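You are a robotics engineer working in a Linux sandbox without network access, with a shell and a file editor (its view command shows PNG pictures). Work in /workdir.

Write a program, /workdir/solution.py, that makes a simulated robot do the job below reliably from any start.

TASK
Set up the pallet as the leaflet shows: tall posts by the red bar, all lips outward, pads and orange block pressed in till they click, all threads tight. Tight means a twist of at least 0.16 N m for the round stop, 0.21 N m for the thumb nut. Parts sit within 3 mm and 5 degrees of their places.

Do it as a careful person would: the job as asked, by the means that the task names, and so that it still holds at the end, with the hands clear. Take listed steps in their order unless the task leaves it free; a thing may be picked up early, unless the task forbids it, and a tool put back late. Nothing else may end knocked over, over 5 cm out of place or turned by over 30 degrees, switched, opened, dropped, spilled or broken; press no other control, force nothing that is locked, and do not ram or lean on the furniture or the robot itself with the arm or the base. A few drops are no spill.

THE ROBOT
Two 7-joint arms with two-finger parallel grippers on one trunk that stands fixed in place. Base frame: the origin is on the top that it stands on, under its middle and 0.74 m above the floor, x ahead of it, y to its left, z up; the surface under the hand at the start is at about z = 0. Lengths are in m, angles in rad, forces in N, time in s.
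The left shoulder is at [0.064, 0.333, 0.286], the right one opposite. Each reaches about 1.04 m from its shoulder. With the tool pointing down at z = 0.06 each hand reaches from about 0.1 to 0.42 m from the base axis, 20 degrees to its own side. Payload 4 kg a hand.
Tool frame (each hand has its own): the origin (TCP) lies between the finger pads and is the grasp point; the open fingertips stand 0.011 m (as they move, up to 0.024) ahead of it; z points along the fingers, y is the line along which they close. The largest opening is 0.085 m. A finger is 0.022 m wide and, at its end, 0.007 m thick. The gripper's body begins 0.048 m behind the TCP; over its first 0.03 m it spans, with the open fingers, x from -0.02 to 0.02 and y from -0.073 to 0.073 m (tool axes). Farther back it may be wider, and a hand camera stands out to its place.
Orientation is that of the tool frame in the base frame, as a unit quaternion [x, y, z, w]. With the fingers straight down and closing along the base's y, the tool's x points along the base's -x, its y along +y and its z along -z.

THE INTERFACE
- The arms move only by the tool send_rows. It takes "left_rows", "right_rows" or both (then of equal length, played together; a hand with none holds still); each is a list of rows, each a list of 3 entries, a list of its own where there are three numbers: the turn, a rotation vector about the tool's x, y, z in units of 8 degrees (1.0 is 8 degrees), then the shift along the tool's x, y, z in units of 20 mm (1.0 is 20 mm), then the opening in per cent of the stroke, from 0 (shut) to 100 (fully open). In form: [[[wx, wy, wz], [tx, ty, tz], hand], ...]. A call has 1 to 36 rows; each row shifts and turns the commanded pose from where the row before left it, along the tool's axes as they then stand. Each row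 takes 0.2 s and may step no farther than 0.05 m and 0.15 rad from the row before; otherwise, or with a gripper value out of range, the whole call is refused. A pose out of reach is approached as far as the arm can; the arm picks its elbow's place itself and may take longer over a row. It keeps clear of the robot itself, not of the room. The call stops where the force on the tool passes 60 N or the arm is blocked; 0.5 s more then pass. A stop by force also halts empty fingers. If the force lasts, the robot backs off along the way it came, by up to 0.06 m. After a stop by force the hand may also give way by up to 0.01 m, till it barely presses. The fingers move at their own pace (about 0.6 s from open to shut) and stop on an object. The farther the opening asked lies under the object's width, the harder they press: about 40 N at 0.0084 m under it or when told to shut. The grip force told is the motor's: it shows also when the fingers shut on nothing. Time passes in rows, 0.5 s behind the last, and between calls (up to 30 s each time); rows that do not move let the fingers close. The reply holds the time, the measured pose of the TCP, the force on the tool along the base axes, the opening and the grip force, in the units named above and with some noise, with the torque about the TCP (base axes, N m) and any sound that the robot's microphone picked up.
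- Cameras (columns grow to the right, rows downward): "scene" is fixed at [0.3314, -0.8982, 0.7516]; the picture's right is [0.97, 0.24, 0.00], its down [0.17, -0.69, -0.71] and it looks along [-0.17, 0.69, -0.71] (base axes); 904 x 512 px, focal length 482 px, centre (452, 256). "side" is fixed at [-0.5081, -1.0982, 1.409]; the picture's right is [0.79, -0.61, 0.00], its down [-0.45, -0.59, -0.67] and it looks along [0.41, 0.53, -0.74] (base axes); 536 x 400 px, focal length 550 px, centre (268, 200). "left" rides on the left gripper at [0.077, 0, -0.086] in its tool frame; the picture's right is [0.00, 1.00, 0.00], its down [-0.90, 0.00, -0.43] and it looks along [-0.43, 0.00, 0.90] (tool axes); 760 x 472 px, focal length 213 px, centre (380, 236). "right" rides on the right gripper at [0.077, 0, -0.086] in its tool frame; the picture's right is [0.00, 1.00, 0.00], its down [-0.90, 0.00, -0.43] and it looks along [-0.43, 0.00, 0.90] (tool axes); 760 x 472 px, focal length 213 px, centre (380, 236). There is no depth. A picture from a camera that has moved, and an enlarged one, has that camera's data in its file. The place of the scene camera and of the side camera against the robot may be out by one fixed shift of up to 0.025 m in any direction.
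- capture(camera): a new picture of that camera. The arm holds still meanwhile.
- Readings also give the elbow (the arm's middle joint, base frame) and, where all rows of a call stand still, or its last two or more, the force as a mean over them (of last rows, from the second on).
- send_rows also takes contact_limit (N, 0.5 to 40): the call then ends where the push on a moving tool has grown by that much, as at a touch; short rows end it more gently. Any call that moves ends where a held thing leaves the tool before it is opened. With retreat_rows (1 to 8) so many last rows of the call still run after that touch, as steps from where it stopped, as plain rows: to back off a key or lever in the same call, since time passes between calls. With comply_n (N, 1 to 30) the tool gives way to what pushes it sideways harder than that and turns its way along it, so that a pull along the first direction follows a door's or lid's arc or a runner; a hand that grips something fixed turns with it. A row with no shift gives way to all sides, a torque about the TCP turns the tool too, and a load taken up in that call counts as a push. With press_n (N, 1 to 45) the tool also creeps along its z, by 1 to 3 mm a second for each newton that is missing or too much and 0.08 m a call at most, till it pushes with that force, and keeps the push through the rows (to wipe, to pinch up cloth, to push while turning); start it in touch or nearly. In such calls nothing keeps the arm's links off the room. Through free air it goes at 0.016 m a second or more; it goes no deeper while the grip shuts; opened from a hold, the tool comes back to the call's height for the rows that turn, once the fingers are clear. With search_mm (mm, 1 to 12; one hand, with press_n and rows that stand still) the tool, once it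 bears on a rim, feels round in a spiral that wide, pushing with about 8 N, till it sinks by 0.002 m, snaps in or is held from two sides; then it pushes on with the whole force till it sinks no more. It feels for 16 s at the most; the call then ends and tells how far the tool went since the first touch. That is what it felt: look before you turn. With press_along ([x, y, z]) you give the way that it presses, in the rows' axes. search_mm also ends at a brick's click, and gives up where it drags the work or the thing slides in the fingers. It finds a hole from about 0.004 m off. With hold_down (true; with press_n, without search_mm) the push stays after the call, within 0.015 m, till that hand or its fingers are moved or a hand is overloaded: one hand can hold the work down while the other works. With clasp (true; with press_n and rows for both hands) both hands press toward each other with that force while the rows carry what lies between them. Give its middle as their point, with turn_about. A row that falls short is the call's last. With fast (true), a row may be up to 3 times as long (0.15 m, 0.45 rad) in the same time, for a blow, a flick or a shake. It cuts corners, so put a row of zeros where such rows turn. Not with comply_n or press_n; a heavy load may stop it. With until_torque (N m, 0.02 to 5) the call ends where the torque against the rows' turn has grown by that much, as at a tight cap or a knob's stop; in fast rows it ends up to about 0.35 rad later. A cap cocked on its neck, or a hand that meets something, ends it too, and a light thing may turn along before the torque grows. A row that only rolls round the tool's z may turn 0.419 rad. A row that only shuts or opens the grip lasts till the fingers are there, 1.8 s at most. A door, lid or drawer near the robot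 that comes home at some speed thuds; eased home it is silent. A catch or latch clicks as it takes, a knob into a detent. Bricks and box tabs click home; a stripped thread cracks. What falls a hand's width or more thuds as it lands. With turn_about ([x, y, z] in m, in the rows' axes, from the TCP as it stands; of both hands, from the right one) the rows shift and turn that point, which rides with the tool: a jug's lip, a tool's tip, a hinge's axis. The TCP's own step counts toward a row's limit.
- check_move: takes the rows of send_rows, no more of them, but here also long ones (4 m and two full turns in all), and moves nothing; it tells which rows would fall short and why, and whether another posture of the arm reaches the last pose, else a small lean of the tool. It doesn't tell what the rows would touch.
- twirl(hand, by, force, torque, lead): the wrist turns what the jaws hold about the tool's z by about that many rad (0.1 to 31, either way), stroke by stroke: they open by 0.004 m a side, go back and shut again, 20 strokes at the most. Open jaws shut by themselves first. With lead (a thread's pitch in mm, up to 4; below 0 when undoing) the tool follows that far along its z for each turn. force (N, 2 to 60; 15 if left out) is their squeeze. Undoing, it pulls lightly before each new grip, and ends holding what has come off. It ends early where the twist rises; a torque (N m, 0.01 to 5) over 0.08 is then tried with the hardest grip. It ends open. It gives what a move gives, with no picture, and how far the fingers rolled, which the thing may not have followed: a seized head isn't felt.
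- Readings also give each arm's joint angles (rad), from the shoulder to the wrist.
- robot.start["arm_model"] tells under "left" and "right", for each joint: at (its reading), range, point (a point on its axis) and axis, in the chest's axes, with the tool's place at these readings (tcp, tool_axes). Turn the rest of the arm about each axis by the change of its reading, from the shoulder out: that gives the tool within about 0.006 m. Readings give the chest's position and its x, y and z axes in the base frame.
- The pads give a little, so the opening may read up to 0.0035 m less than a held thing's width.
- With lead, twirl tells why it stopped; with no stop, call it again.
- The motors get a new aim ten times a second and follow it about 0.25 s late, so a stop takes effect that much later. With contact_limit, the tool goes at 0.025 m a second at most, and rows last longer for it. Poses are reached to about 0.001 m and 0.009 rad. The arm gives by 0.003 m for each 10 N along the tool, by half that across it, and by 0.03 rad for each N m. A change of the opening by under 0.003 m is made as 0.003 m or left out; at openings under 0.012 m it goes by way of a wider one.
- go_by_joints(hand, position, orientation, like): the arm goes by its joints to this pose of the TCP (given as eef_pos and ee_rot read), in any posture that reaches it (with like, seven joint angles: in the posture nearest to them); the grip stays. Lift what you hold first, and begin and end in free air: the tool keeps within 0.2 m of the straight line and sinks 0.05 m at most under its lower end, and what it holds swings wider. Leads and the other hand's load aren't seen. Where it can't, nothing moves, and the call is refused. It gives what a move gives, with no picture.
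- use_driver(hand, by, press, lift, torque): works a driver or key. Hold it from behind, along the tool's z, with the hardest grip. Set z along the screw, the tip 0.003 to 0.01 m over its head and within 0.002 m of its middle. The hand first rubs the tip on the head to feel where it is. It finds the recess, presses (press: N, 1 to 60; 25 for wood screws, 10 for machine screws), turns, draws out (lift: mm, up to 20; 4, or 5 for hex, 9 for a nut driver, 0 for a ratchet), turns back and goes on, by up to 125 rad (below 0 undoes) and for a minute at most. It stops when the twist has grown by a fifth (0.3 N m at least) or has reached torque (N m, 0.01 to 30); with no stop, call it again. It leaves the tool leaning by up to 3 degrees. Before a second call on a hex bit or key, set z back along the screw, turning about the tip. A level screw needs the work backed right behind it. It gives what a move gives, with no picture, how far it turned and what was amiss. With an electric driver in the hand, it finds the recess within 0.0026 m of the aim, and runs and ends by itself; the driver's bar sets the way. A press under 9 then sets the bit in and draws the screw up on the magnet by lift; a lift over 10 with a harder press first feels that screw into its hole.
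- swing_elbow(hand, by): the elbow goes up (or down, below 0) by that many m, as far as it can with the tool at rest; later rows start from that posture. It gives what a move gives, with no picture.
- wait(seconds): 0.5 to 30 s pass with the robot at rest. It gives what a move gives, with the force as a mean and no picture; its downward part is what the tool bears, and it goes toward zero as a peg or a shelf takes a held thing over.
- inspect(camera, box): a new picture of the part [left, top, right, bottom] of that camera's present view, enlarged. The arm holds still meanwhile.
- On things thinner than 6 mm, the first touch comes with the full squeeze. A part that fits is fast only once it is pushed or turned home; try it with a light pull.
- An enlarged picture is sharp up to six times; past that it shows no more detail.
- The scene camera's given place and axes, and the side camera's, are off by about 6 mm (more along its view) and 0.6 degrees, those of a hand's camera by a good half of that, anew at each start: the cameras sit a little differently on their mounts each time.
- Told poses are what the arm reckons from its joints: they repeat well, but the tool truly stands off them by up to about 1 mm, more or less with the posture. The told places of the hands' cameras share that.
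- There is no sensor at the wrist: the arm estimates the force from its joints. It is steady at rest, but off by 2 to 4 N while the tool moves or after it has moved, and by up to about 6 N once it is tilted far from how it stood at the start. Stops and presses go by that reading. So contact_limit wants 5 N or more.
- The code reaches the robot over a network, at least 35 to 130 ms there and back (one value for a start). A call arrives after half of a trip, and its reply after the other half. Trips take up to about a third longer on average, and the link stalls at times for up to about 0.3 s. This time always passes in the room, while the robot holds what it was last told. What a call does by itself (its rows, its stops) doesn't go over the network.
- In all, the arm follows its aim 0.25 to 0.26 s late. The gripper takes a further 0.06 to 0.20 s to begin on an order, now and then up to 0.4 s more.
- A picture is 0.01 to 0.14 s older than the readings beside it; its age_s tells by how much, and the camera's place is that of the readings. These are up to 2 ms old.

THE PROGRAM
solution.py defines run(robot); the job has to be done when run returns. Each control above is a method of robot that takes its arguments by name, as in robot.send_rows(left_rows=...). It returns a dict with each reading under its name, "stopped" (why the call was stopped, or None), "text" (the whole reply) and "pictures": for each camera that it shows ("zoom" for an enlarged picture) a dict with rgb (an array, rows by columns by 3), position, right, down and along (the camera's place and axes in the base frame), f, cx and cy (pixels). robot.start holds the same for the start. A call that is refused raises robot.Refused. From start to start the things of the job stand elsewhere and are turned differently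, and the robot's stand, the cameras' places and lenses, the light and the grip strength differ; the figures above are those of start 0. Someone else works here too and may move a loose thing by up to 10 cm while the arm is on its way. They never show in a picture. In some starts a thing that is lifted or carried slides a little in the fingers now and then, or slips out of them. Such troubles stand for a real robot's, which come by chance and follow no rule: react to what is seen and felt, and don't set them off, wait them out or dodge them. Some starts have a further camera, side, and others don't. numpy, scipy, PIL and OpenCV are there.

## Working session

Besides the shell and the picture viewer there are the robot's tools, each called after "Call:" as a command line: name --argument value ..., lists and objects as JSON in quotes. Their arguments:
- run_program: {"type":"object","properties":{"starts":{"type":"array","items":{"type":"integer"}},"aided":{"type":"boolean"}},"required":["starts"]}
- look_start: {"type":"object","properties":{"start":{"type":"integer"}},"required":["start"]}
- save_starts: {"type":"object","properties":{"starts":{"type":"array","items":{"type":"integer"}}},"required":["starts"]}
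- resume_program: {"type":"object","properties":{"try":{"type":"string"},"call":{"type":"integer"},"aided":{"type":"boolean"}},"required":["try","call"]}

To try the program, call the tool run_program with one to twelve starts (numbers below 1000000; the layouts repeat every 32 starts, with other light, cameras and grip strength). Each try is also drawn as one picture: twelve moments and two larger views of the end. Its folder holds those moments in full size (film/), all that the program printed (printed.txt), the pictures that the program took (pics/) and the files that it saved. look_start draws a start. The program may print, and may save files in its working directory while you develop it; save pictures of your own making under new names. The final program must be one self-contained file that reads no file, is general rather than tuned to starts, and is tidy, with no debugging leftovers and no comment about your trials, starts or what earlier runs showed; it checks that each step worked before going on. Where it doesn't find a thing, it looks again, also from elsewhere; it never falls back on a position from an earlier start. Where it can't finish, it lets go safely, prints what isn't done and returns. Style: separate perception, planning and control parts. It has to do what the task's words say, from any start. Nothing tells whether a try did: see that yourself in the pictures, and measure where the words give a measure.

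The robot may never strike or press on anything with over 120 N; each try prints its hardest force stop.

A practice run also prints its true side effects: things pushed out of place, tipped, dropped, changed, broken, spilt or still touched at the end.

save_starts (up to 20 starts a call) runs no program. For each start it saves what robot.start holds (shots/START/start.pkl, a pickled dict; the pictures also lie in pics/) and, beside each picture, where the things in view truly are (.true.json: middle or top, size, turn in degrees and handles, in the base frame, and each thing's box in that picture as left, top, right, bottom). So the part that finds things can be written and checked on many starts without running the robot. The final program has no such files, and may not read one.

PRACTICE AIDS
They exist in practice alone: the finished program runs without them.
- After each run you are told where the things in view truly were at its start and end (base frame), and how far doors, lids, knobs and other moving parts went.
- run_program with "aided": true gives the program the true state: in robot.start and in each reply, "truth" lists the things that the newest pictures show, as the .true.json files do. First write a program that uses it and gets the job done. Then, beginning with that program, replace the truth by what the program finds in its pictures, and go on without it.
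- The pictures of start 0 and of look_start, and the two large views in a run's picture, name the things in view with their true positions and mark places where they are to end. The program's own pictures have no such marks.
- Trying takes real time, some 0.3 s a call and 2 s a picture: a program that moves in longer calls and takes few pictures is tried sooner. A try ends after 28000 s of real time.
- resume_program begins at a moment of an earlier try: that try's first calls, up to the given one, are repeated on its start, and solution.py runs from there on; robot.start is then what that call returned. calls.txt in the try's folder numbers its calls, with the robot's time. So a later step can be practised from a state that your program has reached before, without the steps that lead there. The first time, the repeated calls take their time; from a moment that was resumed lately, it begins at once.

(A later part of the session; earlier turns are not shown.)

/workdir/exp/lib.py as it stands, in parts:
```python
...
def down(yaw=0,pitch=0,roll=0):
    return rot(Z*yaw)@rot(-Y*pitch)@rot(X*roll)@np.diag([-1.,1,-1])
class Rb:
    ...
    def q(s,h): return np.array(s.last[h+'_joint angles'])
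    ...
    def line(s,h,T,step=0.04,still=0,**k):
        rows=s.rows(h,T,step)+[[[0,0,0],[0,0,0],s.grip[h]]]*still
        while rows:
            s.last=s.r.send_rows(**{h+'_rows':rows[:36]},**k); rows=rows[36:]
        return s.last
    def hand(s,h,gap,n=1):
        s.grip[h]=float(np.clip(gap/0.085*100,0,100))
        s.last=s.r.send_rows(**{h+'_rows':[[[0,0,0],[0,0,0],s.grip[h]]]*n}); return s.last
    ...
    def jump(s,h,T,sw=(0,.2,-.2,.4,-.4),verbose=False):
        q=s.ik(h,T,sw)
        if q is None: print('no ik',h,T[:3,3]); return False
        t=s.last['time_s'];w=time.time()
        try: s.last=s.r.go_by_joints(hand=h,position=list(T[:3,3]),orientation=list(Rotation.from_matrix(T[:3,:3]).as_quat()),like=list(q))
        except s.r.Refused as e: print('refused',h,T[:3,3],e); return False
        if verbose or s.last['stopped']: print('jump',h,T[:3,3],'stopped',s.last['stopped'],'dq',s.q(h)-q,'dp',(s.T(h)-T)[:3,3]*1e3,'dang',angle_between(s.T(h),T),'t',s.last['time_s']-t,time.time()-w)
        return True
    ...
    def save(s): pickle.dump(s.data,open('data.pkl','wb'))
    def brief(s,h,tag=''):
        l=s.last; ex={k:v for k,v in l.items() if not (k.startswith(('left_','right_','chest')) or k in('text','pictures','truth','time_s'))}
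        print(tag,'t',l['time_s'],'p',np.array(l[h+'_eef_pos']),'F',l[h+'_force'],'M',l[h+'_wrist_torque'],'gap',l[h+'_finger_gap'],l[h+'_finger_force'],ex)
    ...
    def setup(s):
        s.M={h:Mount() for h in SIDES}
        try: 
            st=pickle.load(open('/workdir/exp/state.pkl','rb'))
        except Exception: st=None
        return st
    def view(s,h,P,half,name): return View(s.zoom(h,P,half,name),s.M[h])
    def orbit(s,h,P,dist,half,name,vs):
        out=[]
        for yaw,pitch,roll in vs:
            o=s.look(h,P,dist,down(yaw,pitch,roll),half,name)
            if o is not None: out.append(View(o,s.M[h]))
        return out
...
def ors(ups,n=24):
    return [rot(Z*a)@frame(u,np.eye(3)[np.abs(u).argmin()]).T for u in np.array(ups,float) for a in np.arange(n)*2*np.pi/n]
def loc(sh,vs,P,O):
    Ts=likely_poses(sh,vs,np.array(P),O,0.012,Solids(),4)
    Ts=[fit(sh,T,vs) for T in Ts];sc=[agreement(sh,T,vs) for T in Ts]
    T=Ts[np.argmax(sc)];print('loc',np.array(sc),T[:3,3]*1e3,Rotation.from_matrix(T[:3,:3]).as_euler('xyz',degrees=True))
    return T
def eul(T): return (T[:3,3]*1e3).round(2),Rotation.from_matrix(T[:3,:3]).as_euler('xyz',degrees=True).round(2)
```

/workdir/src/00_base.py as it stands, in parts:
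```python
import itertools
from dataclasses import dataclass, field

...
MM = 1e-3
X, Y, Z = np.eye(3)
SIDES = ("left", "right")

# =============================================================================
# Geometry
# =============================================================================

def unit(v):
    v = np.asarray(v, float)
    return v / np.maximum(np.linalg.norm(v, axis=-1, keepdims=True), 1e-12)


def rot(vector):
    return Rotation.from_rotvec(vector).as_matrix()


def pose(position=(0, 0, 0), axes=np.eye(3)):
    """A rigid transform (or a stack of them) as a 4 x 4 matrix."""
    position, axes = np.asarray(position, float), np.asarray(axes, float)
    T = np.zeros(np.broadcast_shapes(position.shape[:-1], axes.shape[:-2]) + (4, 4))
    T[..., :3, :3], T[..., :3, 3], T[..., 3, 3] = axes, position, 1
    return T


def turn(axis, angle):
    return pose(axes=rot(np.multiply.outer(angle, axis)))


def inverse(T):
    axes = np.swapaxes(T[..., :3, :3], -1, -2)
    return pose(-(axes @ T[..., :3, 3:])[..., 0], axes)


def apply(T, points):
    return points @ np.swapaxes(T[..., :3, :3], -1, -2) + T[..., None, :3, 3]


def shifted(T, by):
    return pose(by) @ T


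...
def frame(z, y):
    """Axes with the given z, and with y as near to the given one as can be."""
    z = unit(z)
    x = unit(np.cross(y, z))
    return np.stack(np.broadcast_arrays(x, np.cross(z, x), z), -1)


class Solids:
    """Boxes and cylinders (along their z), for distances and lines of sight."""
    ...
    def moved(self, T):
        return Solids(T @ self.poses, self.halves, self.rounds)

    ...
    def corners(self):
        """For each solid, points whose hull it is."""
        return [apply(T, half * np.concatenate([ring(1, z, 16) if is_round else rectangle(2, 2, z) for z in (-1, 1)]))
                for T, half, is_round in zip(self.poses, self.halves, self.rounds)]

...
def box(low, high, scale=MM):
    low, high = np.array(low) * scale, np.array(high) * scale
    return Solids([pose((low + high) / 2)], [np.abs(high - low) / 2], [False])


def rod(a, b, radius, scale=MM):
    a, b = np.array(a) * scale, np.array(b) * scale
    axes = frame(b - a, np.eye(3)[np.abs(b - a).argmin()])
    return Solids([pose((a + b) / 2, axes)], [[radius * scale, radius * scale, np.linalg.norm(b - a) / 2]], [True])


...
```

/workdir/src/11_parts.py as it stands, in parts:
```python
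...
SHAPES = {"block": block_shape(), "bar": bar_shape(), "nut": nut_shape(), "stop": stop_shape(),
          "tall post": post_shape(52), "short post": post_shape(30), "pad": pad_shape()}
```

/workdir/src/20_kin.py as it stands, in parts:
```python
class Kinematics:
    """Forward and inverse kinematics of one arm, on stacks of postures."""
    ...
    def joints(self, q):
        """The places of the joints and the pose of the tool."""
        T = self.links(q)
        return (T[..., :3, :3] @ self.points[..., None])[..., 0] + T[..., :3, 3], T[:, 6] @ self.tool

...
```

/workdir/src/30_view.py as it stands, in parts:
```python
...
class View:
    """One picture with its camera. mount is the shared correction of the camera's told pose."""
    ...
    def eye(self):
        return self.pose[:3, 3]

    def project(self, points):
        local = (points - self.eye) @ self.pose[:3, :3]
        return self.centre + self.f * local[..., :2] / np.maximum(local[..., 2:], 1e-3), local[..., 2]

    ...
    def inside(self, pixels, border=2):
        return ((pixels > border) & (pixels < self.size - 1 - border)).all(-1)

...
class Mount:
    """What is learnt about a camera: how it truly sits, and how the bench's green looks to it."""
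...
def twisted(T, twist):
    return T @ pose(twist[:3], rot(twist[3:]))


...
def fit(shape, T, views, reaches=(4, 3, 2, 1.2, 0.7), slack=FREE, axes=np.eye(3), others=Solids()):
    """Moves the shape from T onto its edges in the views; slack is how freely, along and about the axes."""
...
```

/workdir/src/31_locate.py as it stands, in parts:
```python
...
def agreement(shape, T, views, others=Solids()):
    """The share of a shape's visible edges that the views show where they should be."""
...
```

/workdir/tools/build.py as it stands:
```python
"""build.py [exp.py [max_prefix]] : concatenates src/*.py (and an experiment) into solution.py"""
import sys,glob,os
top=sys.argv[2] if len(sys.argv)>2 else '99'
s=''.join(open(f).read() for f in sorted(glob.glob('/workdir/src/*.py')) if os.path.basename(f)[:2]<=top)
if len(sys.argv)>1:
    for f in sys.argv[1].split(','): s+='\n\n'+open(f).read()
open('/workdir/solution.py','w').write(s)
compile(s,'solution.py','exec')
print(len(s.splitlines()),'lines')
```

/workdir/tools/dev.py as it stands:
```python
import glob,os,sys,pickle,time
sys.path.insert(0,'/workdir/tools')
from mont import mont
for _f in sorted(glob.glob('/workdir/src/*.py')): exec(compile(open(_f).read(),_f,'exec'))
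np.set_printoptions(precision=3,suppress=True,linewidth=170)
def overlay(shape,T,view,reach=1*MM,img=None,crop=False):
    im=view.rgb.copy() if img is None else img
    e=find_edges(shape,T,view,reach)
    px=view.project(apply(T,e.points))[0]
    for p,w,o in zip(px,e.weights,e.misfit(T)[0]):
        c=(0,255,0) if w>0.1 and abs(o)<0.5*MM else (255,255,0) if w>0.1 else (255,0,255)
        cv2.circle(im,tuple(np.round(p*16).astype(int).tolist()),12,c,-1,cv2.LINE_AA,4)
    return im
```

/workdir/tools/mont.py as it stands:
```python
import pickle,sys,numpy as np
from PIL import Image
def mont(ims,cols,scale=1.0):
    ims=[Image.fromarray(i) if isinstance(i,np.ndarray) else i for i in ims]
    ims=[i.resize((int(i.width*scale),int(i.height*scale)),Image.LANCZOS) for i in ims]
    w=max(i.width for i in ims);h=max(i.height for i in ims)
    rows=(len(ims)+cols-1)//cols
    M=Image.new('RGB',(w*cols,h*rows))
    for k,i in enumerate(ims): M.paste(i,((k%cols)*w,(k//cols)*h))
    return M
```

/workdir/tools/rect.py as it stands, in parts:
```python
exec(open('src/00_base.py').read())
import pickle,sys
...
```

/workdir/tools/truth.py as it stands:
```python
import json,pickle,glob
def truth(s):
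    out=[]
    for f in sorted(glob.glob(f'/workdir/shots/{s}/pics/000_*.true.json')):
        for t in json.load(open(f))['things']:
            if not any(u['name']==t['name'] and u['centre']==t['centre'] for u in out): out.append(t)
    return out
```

```bash
cd /workdir && cat > exp/e5.py <<'E'
def run(robot):
    b=Rb(robot);b.setup();h='right'
    b.M[h].error=twisted(np.eye(4),np.array([-1.2201,-3.9738,5.5697,0.8037,1.9071,3.1481])*1e-3)
    D=pose([0.29041,0.09963,0.02673],rot(Z*np.radians(-89.89)))
    b.jump('left',pose([0.35,0.5,0.35],down(0.6)))
    b.jump(h,pose([0.35,-0.3,0.35],down(0.6)))
    def find(name,P,ups,half,yaws=(0.8,2.0)):
        vs=b.orbit(h,P,0.22,half,name,[(y,0.1,0) for y in yaws])
        return loc(SHAPES[name],vs,P,ors(ups))
    def grasp(name,T,g,width):
        b.hand(h,width+0.014); pre=g@pose([0,0,-0.07]); b.jump(h,shifted(pre,0.1*Z)); b.jump(h,pre); b.line(h,g,0.015); b.hand(h,0); b.brief(h,'shut')
        held=inverse(b.T(h))@T
        b.line(h,shifted(g,0.12*Z),0.02)
        sh=SHAPES[name]
        v=b.view(h,apply(b.T(h)@held,sh.middle[None])[0],0.04,name+'_held')
        T2=fit(sh,b.T(h)@held,[v],(2,1.2,0.7),slack=(0.001,)*3+(0.03,)*3)
        print('held',eul(held),'seen',eul(inverse(b.T(h))@T2),agreement(sh,T2,[v]))
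        return inverse(b.T(h))@T2
    def put(name,T,held,width):
        g=T@inverse(held)
        b.jump(h,shifted(g,0.12*Z)); b.line(h,shifted(g,0.01*Z),0.02); b.line(h,g,0.003); b.brief(h,'put')
        b.view(h,T[:3,3],0.04,name+'_put')
        b.hand(h,width+0.014); b.view(h,T[:3,3],0.04,name+'_let')
        b.line(h,g@pose([0,0,-0.07]),0.015); b.view(h,T[:3,3],0.05,name+'_let'); b.line(h,shifted(g@pose([0,0,-0.07]),0.1*Z))
    def tilted(tip,lean,t):
        # the hand leans toward the horizontal direction lean; camera on the upper side
        z=-(np.cos(t)*Z+np.sin(t)*lean); R=frame(z,np.cross(Z,lean))
        if R[2,0]<0: R=R@rot(Z*np.pi)
        return pose(tip-0.0235*z,R)
    # pad, upside down -> side -> stem
    T=find('pad',[0.153,-0.255,0.009],[Z,-Z],0.025,(2.6,1.8))
    c=apply(T,np.array([[0,0,0.005]]))[0]; t=np.radians(48); lean=unit([1,0.3,0])
    tip=c.copy(); tip[2]=0.0015+11*MM*np.sin(t); tip=tip-lean*0.0045
    g=tilted(tip,lean,t); held=grasp('pad',T,g,0.018)
    # turn about the closing axis, so that the hand leans the other way
    T1=inverse(np.eye(4))@pose(axes=rot(np.cross(Z,lean)*-np.pi/2))@pose(axes=T[:3,:3])
    T1=pose([0.30,-0.52,0.009],rot(Z*2.5)@T1[:3,:3]); g1=T1@inverse(held)
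    low=apply(g1,np.array([[0.011,0,0.0235],[-0.011,0,0.0235]]))[:,2].min(); print('low',low,'tool',eul(g1))
    put('pad',shifted(T1,Z*max(0.001,0.002-low)),held,0.018)
    T=find('pad',[0.30,-0.52,0.009],[X,Z,-Z,unit([1,0,0.6])],0.04,(0.3,1.5))
    b.save()
E
python3 tools/build.py exp/lib.py,exp/e5.py
```

```text
808 lines
```

Call:
run_program --starts '[14]' --aided true

```text
start 14: the program crashed; ended at 18 s after 2 calls; force stops 0; side effects: none; picture: runs/010_start14/film.png
truly, at the start (base frame, m): pallet deck middle [0.29, 0.1, 0.03], turned -90.0 degrees; tall post middle [0.299, 0.54, 0.042], turned 148.0 degrees; tall post middle [0.436, 0.387, 0.017], turned 4.0 degrees; short post middle [0.137, 0.448, 0.019], turned 65.0 degrees; short post middle [0.165, 0.26, 0.019], turned -37.0 degrees; end bar middle [0.312, -0.151, 0.024], turned -94.0 degrees; rest pad middle [0.116, -0.016, 0.009], turned -149.0 degrees; rest pad middle [0.217, -0.192, 0.015], turned -94.0 degrees; rest pad middle [0.153, -0.255, 0.009], turned -82.0 degrees; rest pad middle [0.093, -0.193, 0.009], turned 45.0 degrees; data block middle [0.338, -0.417, 0.01], turned 29.0 degrees; round stop middle [0.404, -0.116, 0.018], turned 135.0 degrees; thumb nut middle [0.42, -0.257, 0.009], turned 44.0 degrees; thumb nut middle [0.213, -0.312, 0.022], turned -62.0 degrees; leaflet middle [0.546, 0.157, 0.133], turned -92.0 degrees; bushes bin middle [0.663, -0.36, 0.363], turned -90.0 degrees
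truly, at the end (base frame, m): pallet deck middle [0.29, 0.1, 0.03], turned -90.0 degrees; tall post middle [0.299, 0.54, 0.042], turned 148.0 degrees; tall post middle [0.436, 0.387, 0.017], turned 4.0 degrees; short post middle [0.137, 0.448, 0.019], turned 65.0 degrees; short post middle [0.165, 0.26, 0.019], turned -37.0 degrees; end bar middle [0.312, -0.151, 0.024], turned -94.0 degrees; rest pad middle [0.116, -0.016, 0.009], turned -149.0 degrees; rest pad middle [0.217, -0.192, 0.015], turned -94.0 degrees; rest pad middle [0.153, -0.255, 0.009], turned -82.0 degrees; rest pad middle [0.093, -0.193, 0.009], turned 45.0 degrees; data block middle [0.338, -0.417, 0.01], turned 29.0 degrees; round stop middle [0.404, -0.116, 0.018], turned 135.0 degrees; thumb nut middle [0.42, -0.257, 0.009], turned 44.0 degrees; thumb nut middle [0.213, -0.312, 0.022], turned -62.0 degrees; bushes bin middle [0.663, -0.36, 0.363], turned -90.0 degrees; dowels bin middle [0.663, 0.56, 0.363], turned -90.0 degrees
no ik right [ 0.1777 -0.2699  0.1192]
no ik right [ 0.1596 -0.2831  0.1192]
Traceback (most recent call last):
  File "solution.py", line 798, in run
    T=find('pad',[0.153,-0.255,0.009],[Z,-Z],0.025,(2.6,1.8))
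  File "solution.py", line 776, in find
    return loc(SHAPES[name],vs,P,ors(ups))
  File "solution.py", line 761, in loc
    Ts=likely_poses(sh,vs,np.array(P),O,0.012,Solids(),4)
  File "solution.py", line 659, in likely_poses
    steps = np.linspace(-play, play, 2 * min(int(play / patches[0].cell), 7) + 1)
                                                        ~~~~~~~^^^
IndexError: list index out of range
```

```bash
cd /workdir && cat > tools/sheet.py <<'E'
"""sheet.py run [names] : montage of the pictures in a run's data.pkl"""
import pickle,sys,glob
sys.path.insert(0,'/workdir/tools')
from mont import mont
r=sorted(glob.glob('/workdir/runs/'+sys.argv[1]+'*'))[-1]
D=pickle.load(open(r+'/data.pkl','rb'))
keys=sys.argv[2].split(',') if len(sys.argv)>2 else ['']
D=[d for d in D if any(k in d['name'] for k in keys)]
print([d['name'] for d in D])
mont([d['pic']['rgb'] for d in D][:16],4 if len(D)>9 else 3,0.55 if len(D)>9 else 0.7).save('/workdir/view/a.png')
E
python3 tools/sheet.py 0
```

```text
Traceback (most recent call last):
  File "/workdir/tools/sheet.py", line 6, in <module>
    D=pickle.load(open(r+'/data.pkl','rb'))
                  ~~~~^^^^^^^^^^^^^^^^^^^^
FileNotFoundError: [Errno 2] No such file or directory: '/workdir/runs/010_start14/data.pkl'
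```

View /workdir/view/a.png

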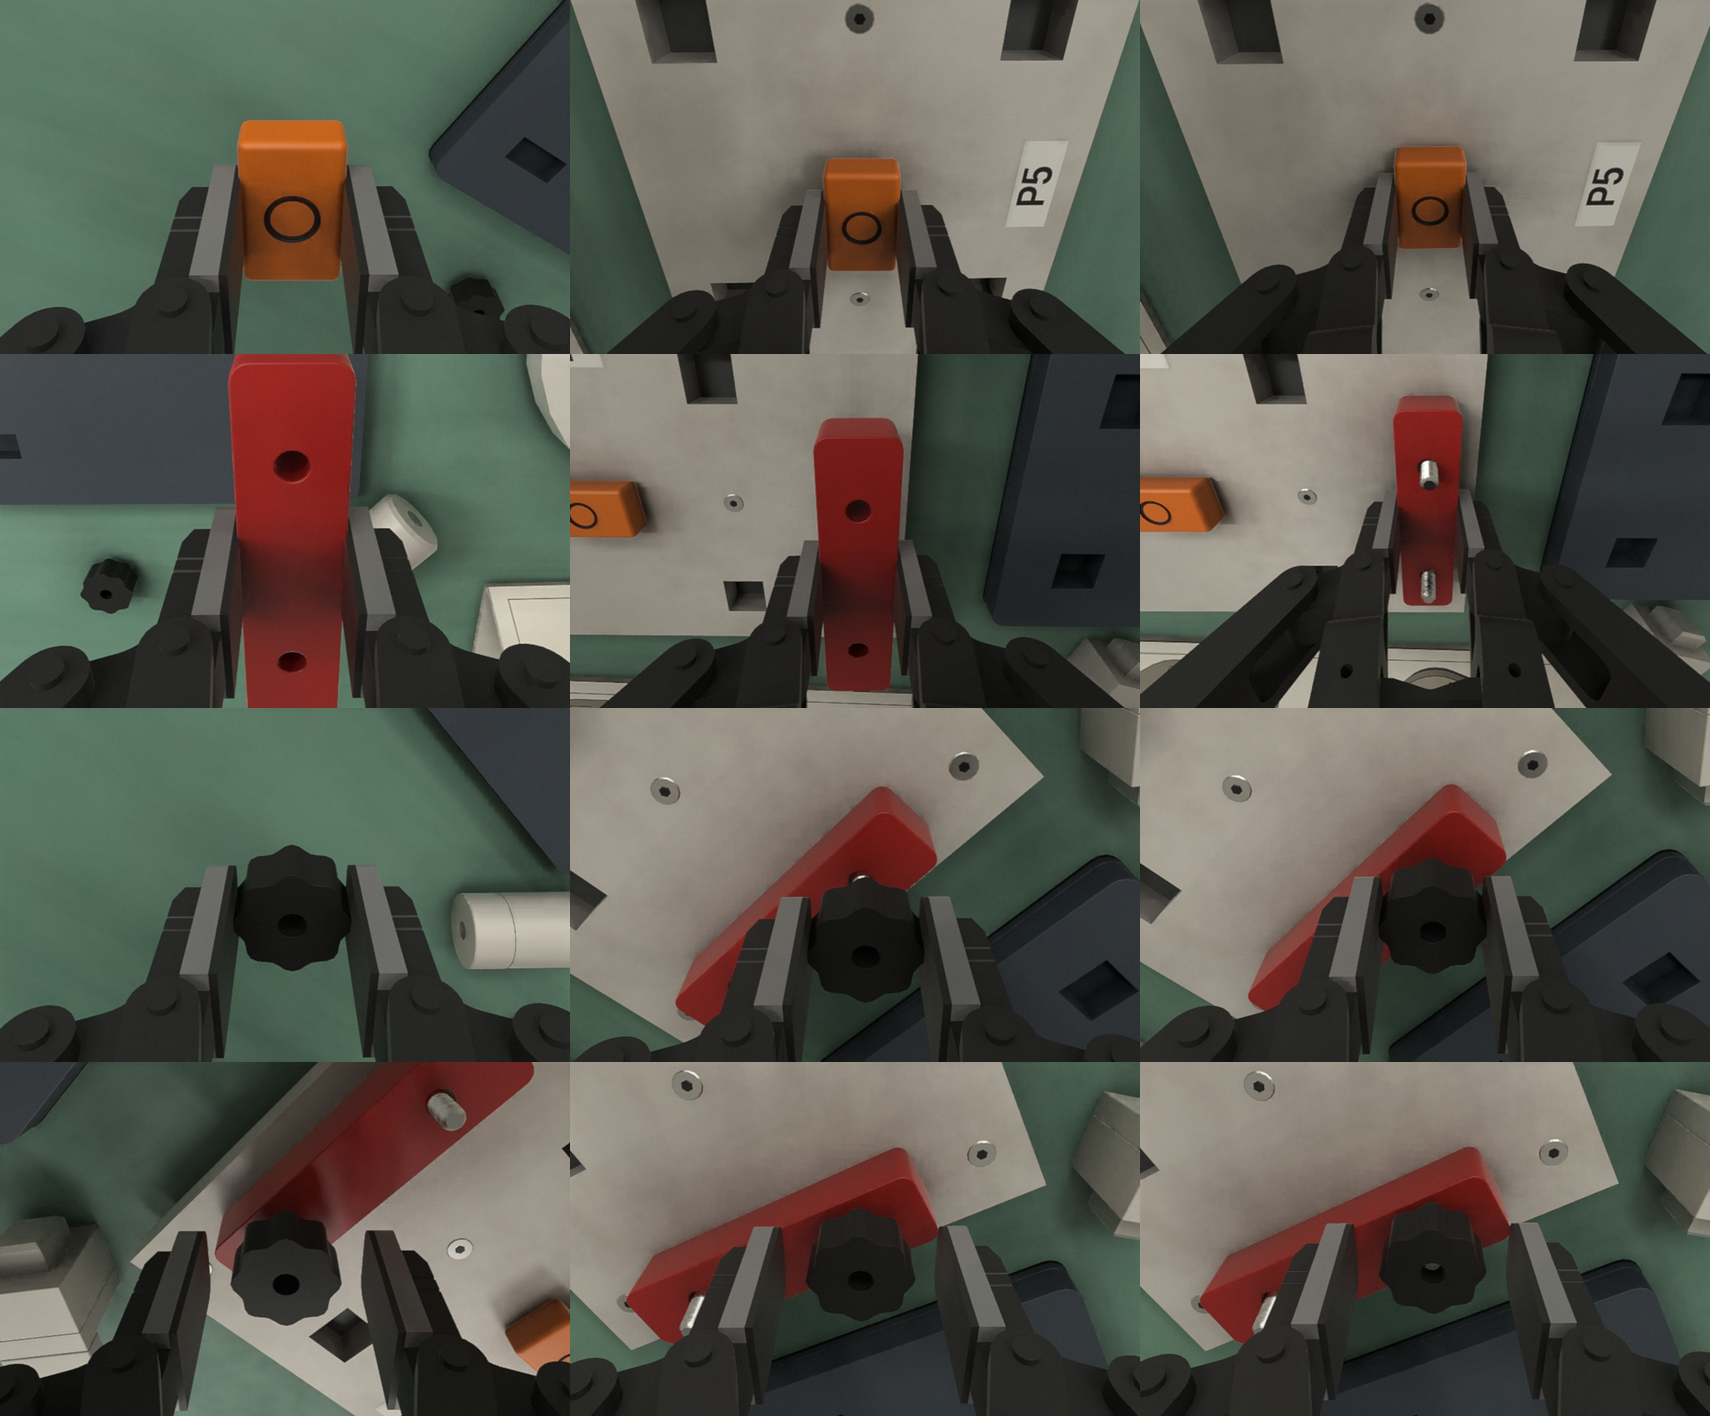

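```bash
cd /workdir && cat > /tmp/t1.py <<'E'
from meas2 import *
ims=[]
for v,d in zip(V,D):
    if d['name']!='gripper': continue
    l=d['last'];T=pose(l['right_eef_pos'],Rotation.from_quat(l['right_ee_rot']).as_matrix())
    e=apply(inverse(T),v.eye[None])[0]; ax=0 if abs(e[0])<abs(e[1]) else 1
    print(e,l['right_finger_gap'])
    # rectify on the mid plane, 1px=0.4mm
    u=np.arange(-130,130,0.4);w=np.arange(-260,40,0.4)
    P=np.zeros((len(w),len(u),3));P[...,ax]=u[None];P[...,2]=w[:,None]
    px=v.project(apply(T,P.reshape(-1,3)*MM))[0].reshape(len(w),len(u),2)
    im=cv2.remap(v.rgb,px.astype(np.float32),None,cv2.INTER_CUBIC)
    im=(255*(im/255)**0.55).astype(np.uint8)
    for a in range(-120,130,20):
        x=int((a+130)/0.4);im[::4,x]=(255,255,0) if a==0 else (255,0,0);cv2.putText(im,str(a),(x-10,745),0,0.4,(255,255,0))
    for a in range(-240,40,20):
        y=int((a+260)/0.4);im[y,::4]=(255,255,0) if a==0 else (255,0,0);cv2.putText(im,str(a),(0,y),0,0.4,(255,255,0))
    ims.append(im)
mont(ims,2).save('view/a.png')
E
PYTHONPATH=$PYTHONPATH:tools python3 /tmp/t1.py
```

```text
[-0.047  0.492 -0.132] 0.0853
[-0.492 -0.048 -0.13 ] 0.0853
[-0.046  0.492 -0.132] 0.0304
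[-0.492 -0.049 -0.131] 0.0304
```

View /workdir/view/a.png

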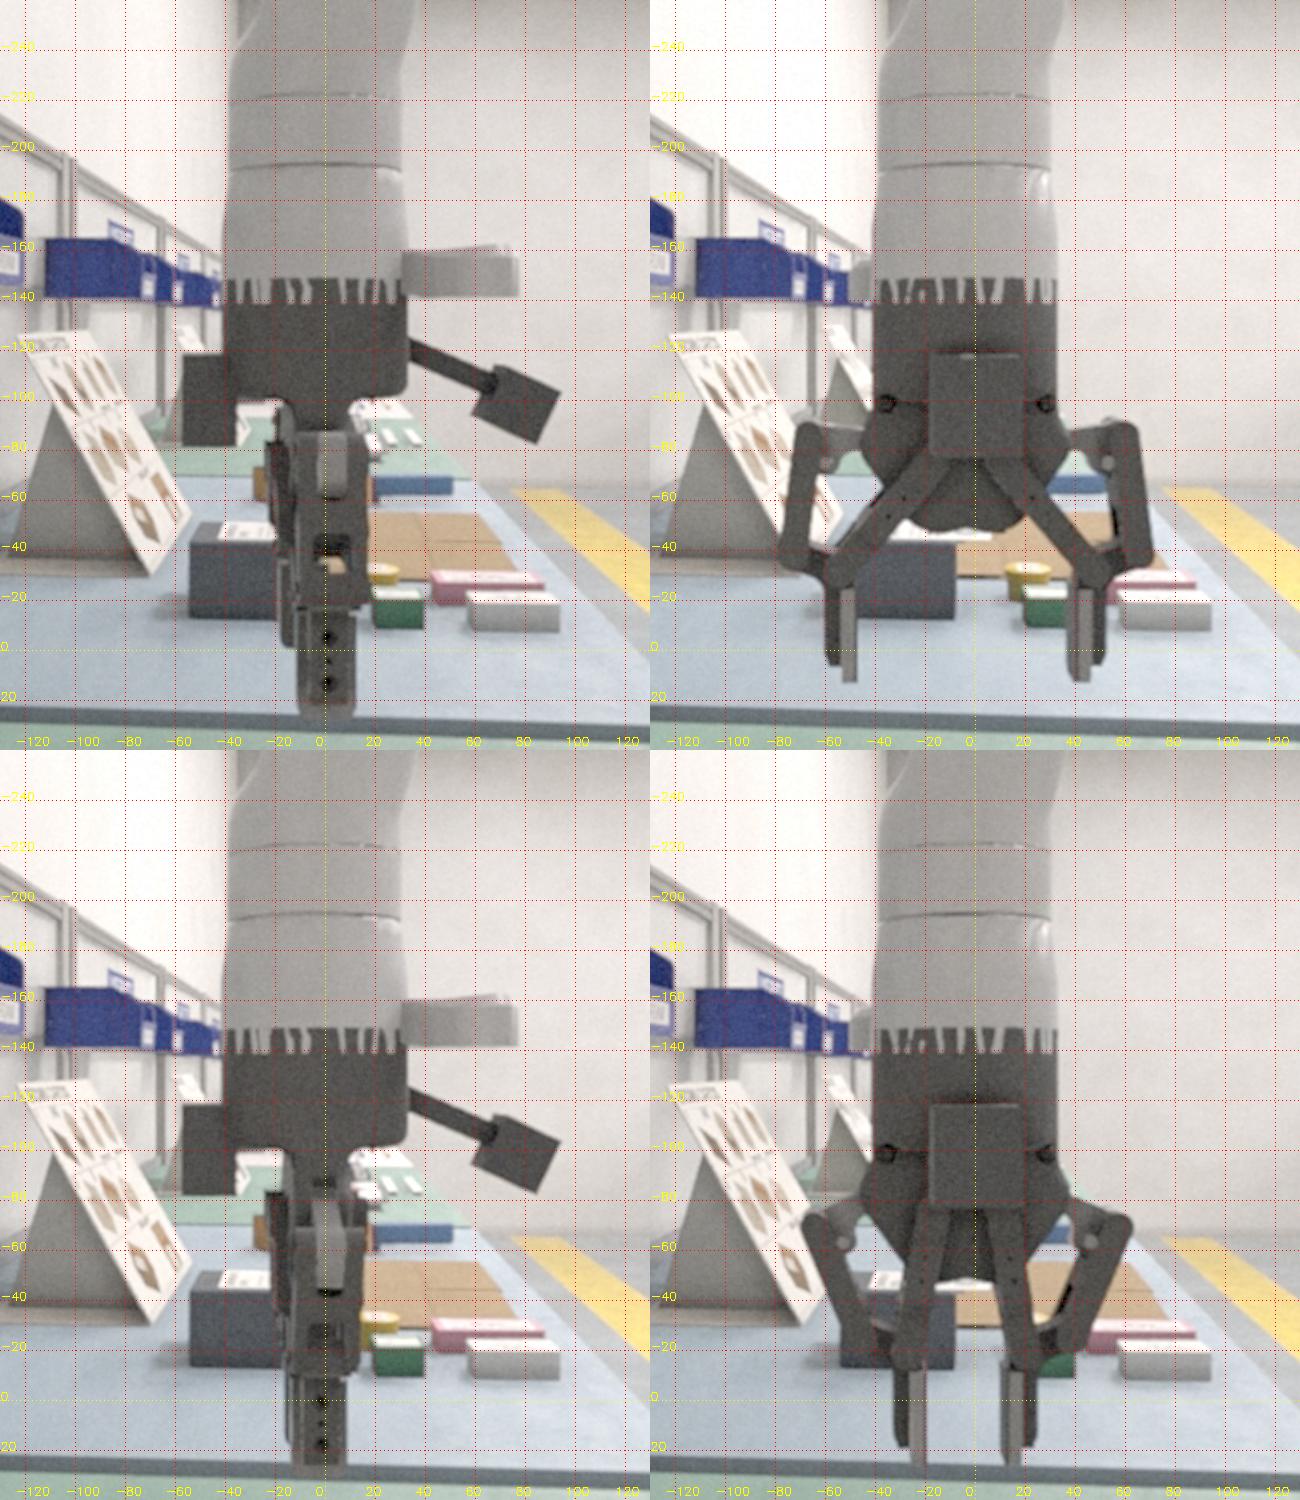

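```bash
cd /workdir && python3 - <<'E'
import re
s=open('src/00_base.py').read()
s=s.replace('''def rod(a, b, radius, scale=MM):
    a, b = np.array(a) * scale, np.array(b) * scale
    axes = frame(b - a, np.eye(3)[np.abs(b - a).argmin()])
    return Solids([pose((a + b) / 2, axes)], [[radius * scale, radius * scale, np.linalg.norm(b - a) / 2]], [True])
''','''def beam(a, b, across, half_width, half_depth, is_round=False, scale=MM):
    """A box from a to b whose width lies across."""
    a, b = np.array(a) * scale, np.array(b) * scale
    return Solids([pose((a + b) / 2, frame(b - a, across))],
                  [[half_depth * scale, half_width * scale, np.linalg.norm(b - a) / 2]], [is_round])


def rod(a, b, radius, scale=MM):
    return beam(a, b, np.eye(3)[np.abs(np.subtract(b, a)).argmin()], radius, radius, True, scale)
''')
s=s.replace("import itertools\n","import functools\nimport itertools\n")
open('src/00_base.py','w').write(s)
s=open('src/20_kin.py').read()
if 'The robot' not in s:
    s='''

# =============================================================================
# The robot's body
# =============================================================================
'''+'\n'+s.lstrip('\n')
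open('src/20_kin.py','w').write(s)
E
cat > src/21_body.py <<'E'


STROKE = 0.085
CAMERA = pose((0.0768, 0, -0.0862), frame((-0.4305, 0, 0.9026), (-0.9026, 0, -0.4305)))


def fingertip(gap):
    """How far the fingertips stand ahead of the TCP."""
    return np.sqrt(0.0575 ** 2 - (gap / 2 - 0.0057) ** 2) - 0.033


def fingers(gap):
    g, tip = gap / 2 / MM, fingertip(gap) / MM
    knuckle = (0, 61, -62 - 0.6 * g)
    one = (box((-11, g, tip - 38), (11, g + 7.5, tip)) + box((-9, g + 7, tip - 45), (9, g + 13.5, tip - 6))
           + beam((0, g + 11, tip - 22), (0, g + 26, tip - 54), X, 13, 6)
           + beam((0, g + 25.5, tip - 45), knuckle, X, 14, 8)
           + beam((0, g + 7.5, tip - 39), (0, 13.2, -77.5), X, 19.5, 6))
    return one + one.moved(turn(Z, np.pi))


PALM = box((-16, -25, -62), (16, 25, -48)) + box((-18, -42, -100), (18, 42, -62))
WRIST = (rod((0, 0, -225), (0, 0, -100), 39) + box((-55, -20, -121), (-30, 20, -81))
         + beam((35, 0, -122), (70, 0, -106), Y, 6, 6) + beam((67, 0, -105), (95, 0, -92), Y, 17, 12)
         + box((30, -46, -165), (83, 46, -140)))


def hand(gap):
    return fingers(gap) + PALM + WRIST


def arm_solids(kinematics, q, gap):
    (_, shoulder, _, elbow, _, wrist, _), tool = (stack[0] for stack in kinematics.joints(q[None]))
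    return (rod(shoulder, elbow, 0.052, 1) + rod(elbow, wrist, 0.048, 1)
            + rod(wrist, apply(tool, -0.22 * Z[None])[0], 0.046, 1) + hand(gap).moved(tool))


POLE = rod((0, 0, 0), (0, 0, 100), 45) + box((-100, -30, 90), (100, 30, 115)) + rod((0, 0, 100), (-150, 0, 900), 18)
E
cat >> tools/dev.py <<'E'
def wire(im,view,solids,col=(255,0,0)):
    for c in solids.corners():
        px,d=view.project(c)
        if (d>0.01).all(): cv2.polylines(im,[cv2.convexHull(np.round(px*8).astype(np.int32))],True,col,1,cv2.LINE_AA,3)
    return im
def start(s): return pickle.load(open(f'/workdir/shots/{s}/start.pkl','rb'))
E
cat > /tmp/t1.py <<'E'
from dev import *
ims=[]
for s,c in ((13,'scene'),(26,'scene'),(0,'side'),(3,'scene'),(5,'scene'),(0,'right')):
    st=start(s);v=View(st['pictures'][c],Mount());im=v.rgb.copy()
    for h in SIDES:
        k=Kinematics(st['arm_model'][h],np.array(st['chest position']))
        wire(im,v,arm_solids(k,np.array(st[h+'_joint angles']),0.085))
    wire(im,v,POLE,(255,255,0));ims.append(im)
mont(ims,2).save('view/a.png')
E
PYTHONPATH=$PYTHONPATH:tools python3 /tmp/t1.py
```

```text
(no output)
```

View /workdir/view/a.png

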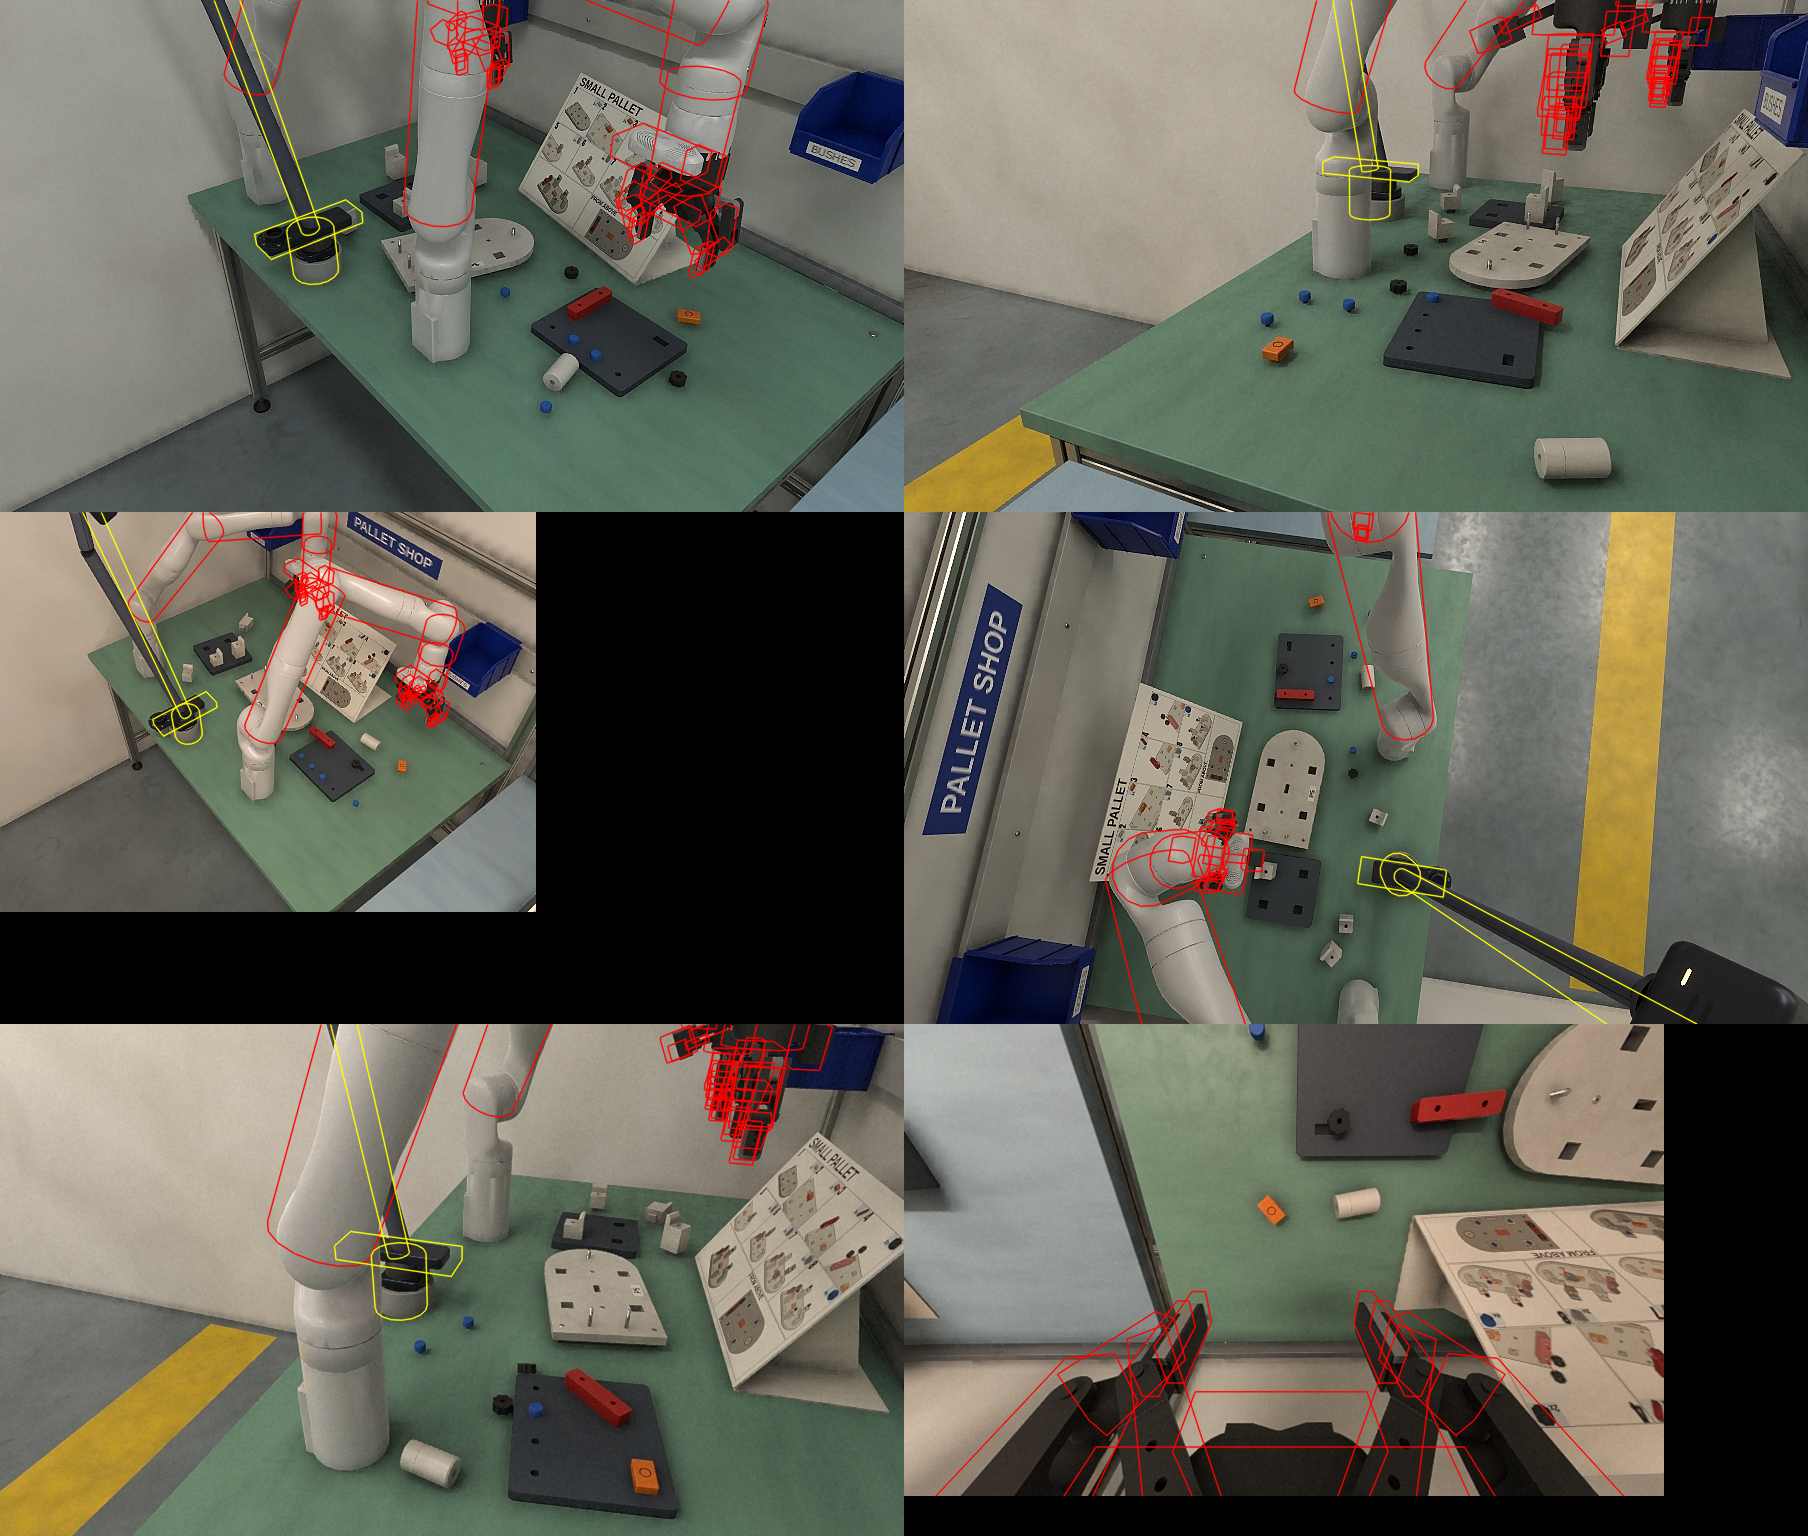

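```bash
cd /workdir && cat > /tmp/t1.py <<'E'
from dev import *
from truth import truth
def grid(im,u0,w1,res,step):
    im=np.ascontiguousarray(im.astype(np.uint8))
    for a in np.arange(-2000,2000,step):
        x=int((a-u0)/res)
        if 0<=x<im.shape[1]: im[::5,x]=(255,0,0);cv2.putText(im,str(a),(x-10,im.shape[0]-5),0,0.35,(255,255,0))
        y=int((w1-a)/res)
        if 0<=y<im.shape[0]: im[y,::5]=(255,0,0);cv2.putText(im,str(a),(0,y),0,0.35,(255,255,0))
    return im
def avg(items,P):
    S=np.zeros(P.shape);N=np.zeros(P.shape[:2])
    for v,T in items:
        px,d=v.project(apply(T,P.reshape(-1,3)*MM));ok=(v.inside(px)&(d>0.02)).reshape(N.shape)
        im=cv2.remap(v.rgb,px.reshape(*N.shape,2).astype(np.float32),None,cv2.INTER_LINEAR)
        S+=im*ok[...,None];N+=ok
    return S/np.maximum(N,1)[...,None]
def plane(u,w,ax,bx,c):
    P=np.zeros((len(w),len(u),3))+c;P[...,ax]=u[None];P[...,bx]=w[:,None];return P
S=[start(s) for s in range(32)]
vs=[(View(st['pictures'][c],Mount()),np.eye(4)) for st in S for c in('scene','side') if c in st['pictures']]
side=[(v,T) for v,T in vs if abs(v.eye[1])>0.5]
a=grid(avg(side,plane(np.arange(-500,300,2.),np.arange(1300,-50,-2.),0,2,0)),-500,1300,2,100)
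b=grid(avg(side,plane(np.arange(-150,150,.5),np.arange(300,-30,-.5),0,2,0)),-150,300,.5,20)
# leaflet: the side plane nearest to the camera
it=[]
for s,st in enumerate(S):
    t=[t for t in truth(s) if t['name']=='leaflet']
    if not t: continue
    T=pose([*t[0]['centre'][:2],0],rot(Z*np.radians(t[0]['yaw'])))
    for c in ('scene',):
        v=View(st['pictures'][c],Mount());e=apply(inverse(T),v.eye[None])[0]
        if e[0]>0.4: it.append((v,T))
print(len(it))
c=grid(avg(it,plane(np.arange(-150,150,.5),np.arange(300,-30,-.5),1,2,np.array([210,0,0]))),-150,300,.5,20)
mont([a,b,c],3).save('view/a.png')
E
PYTHONPATH=$PYTHONPATH:tools python3 /tmp/t1.py
```

```text
12
```

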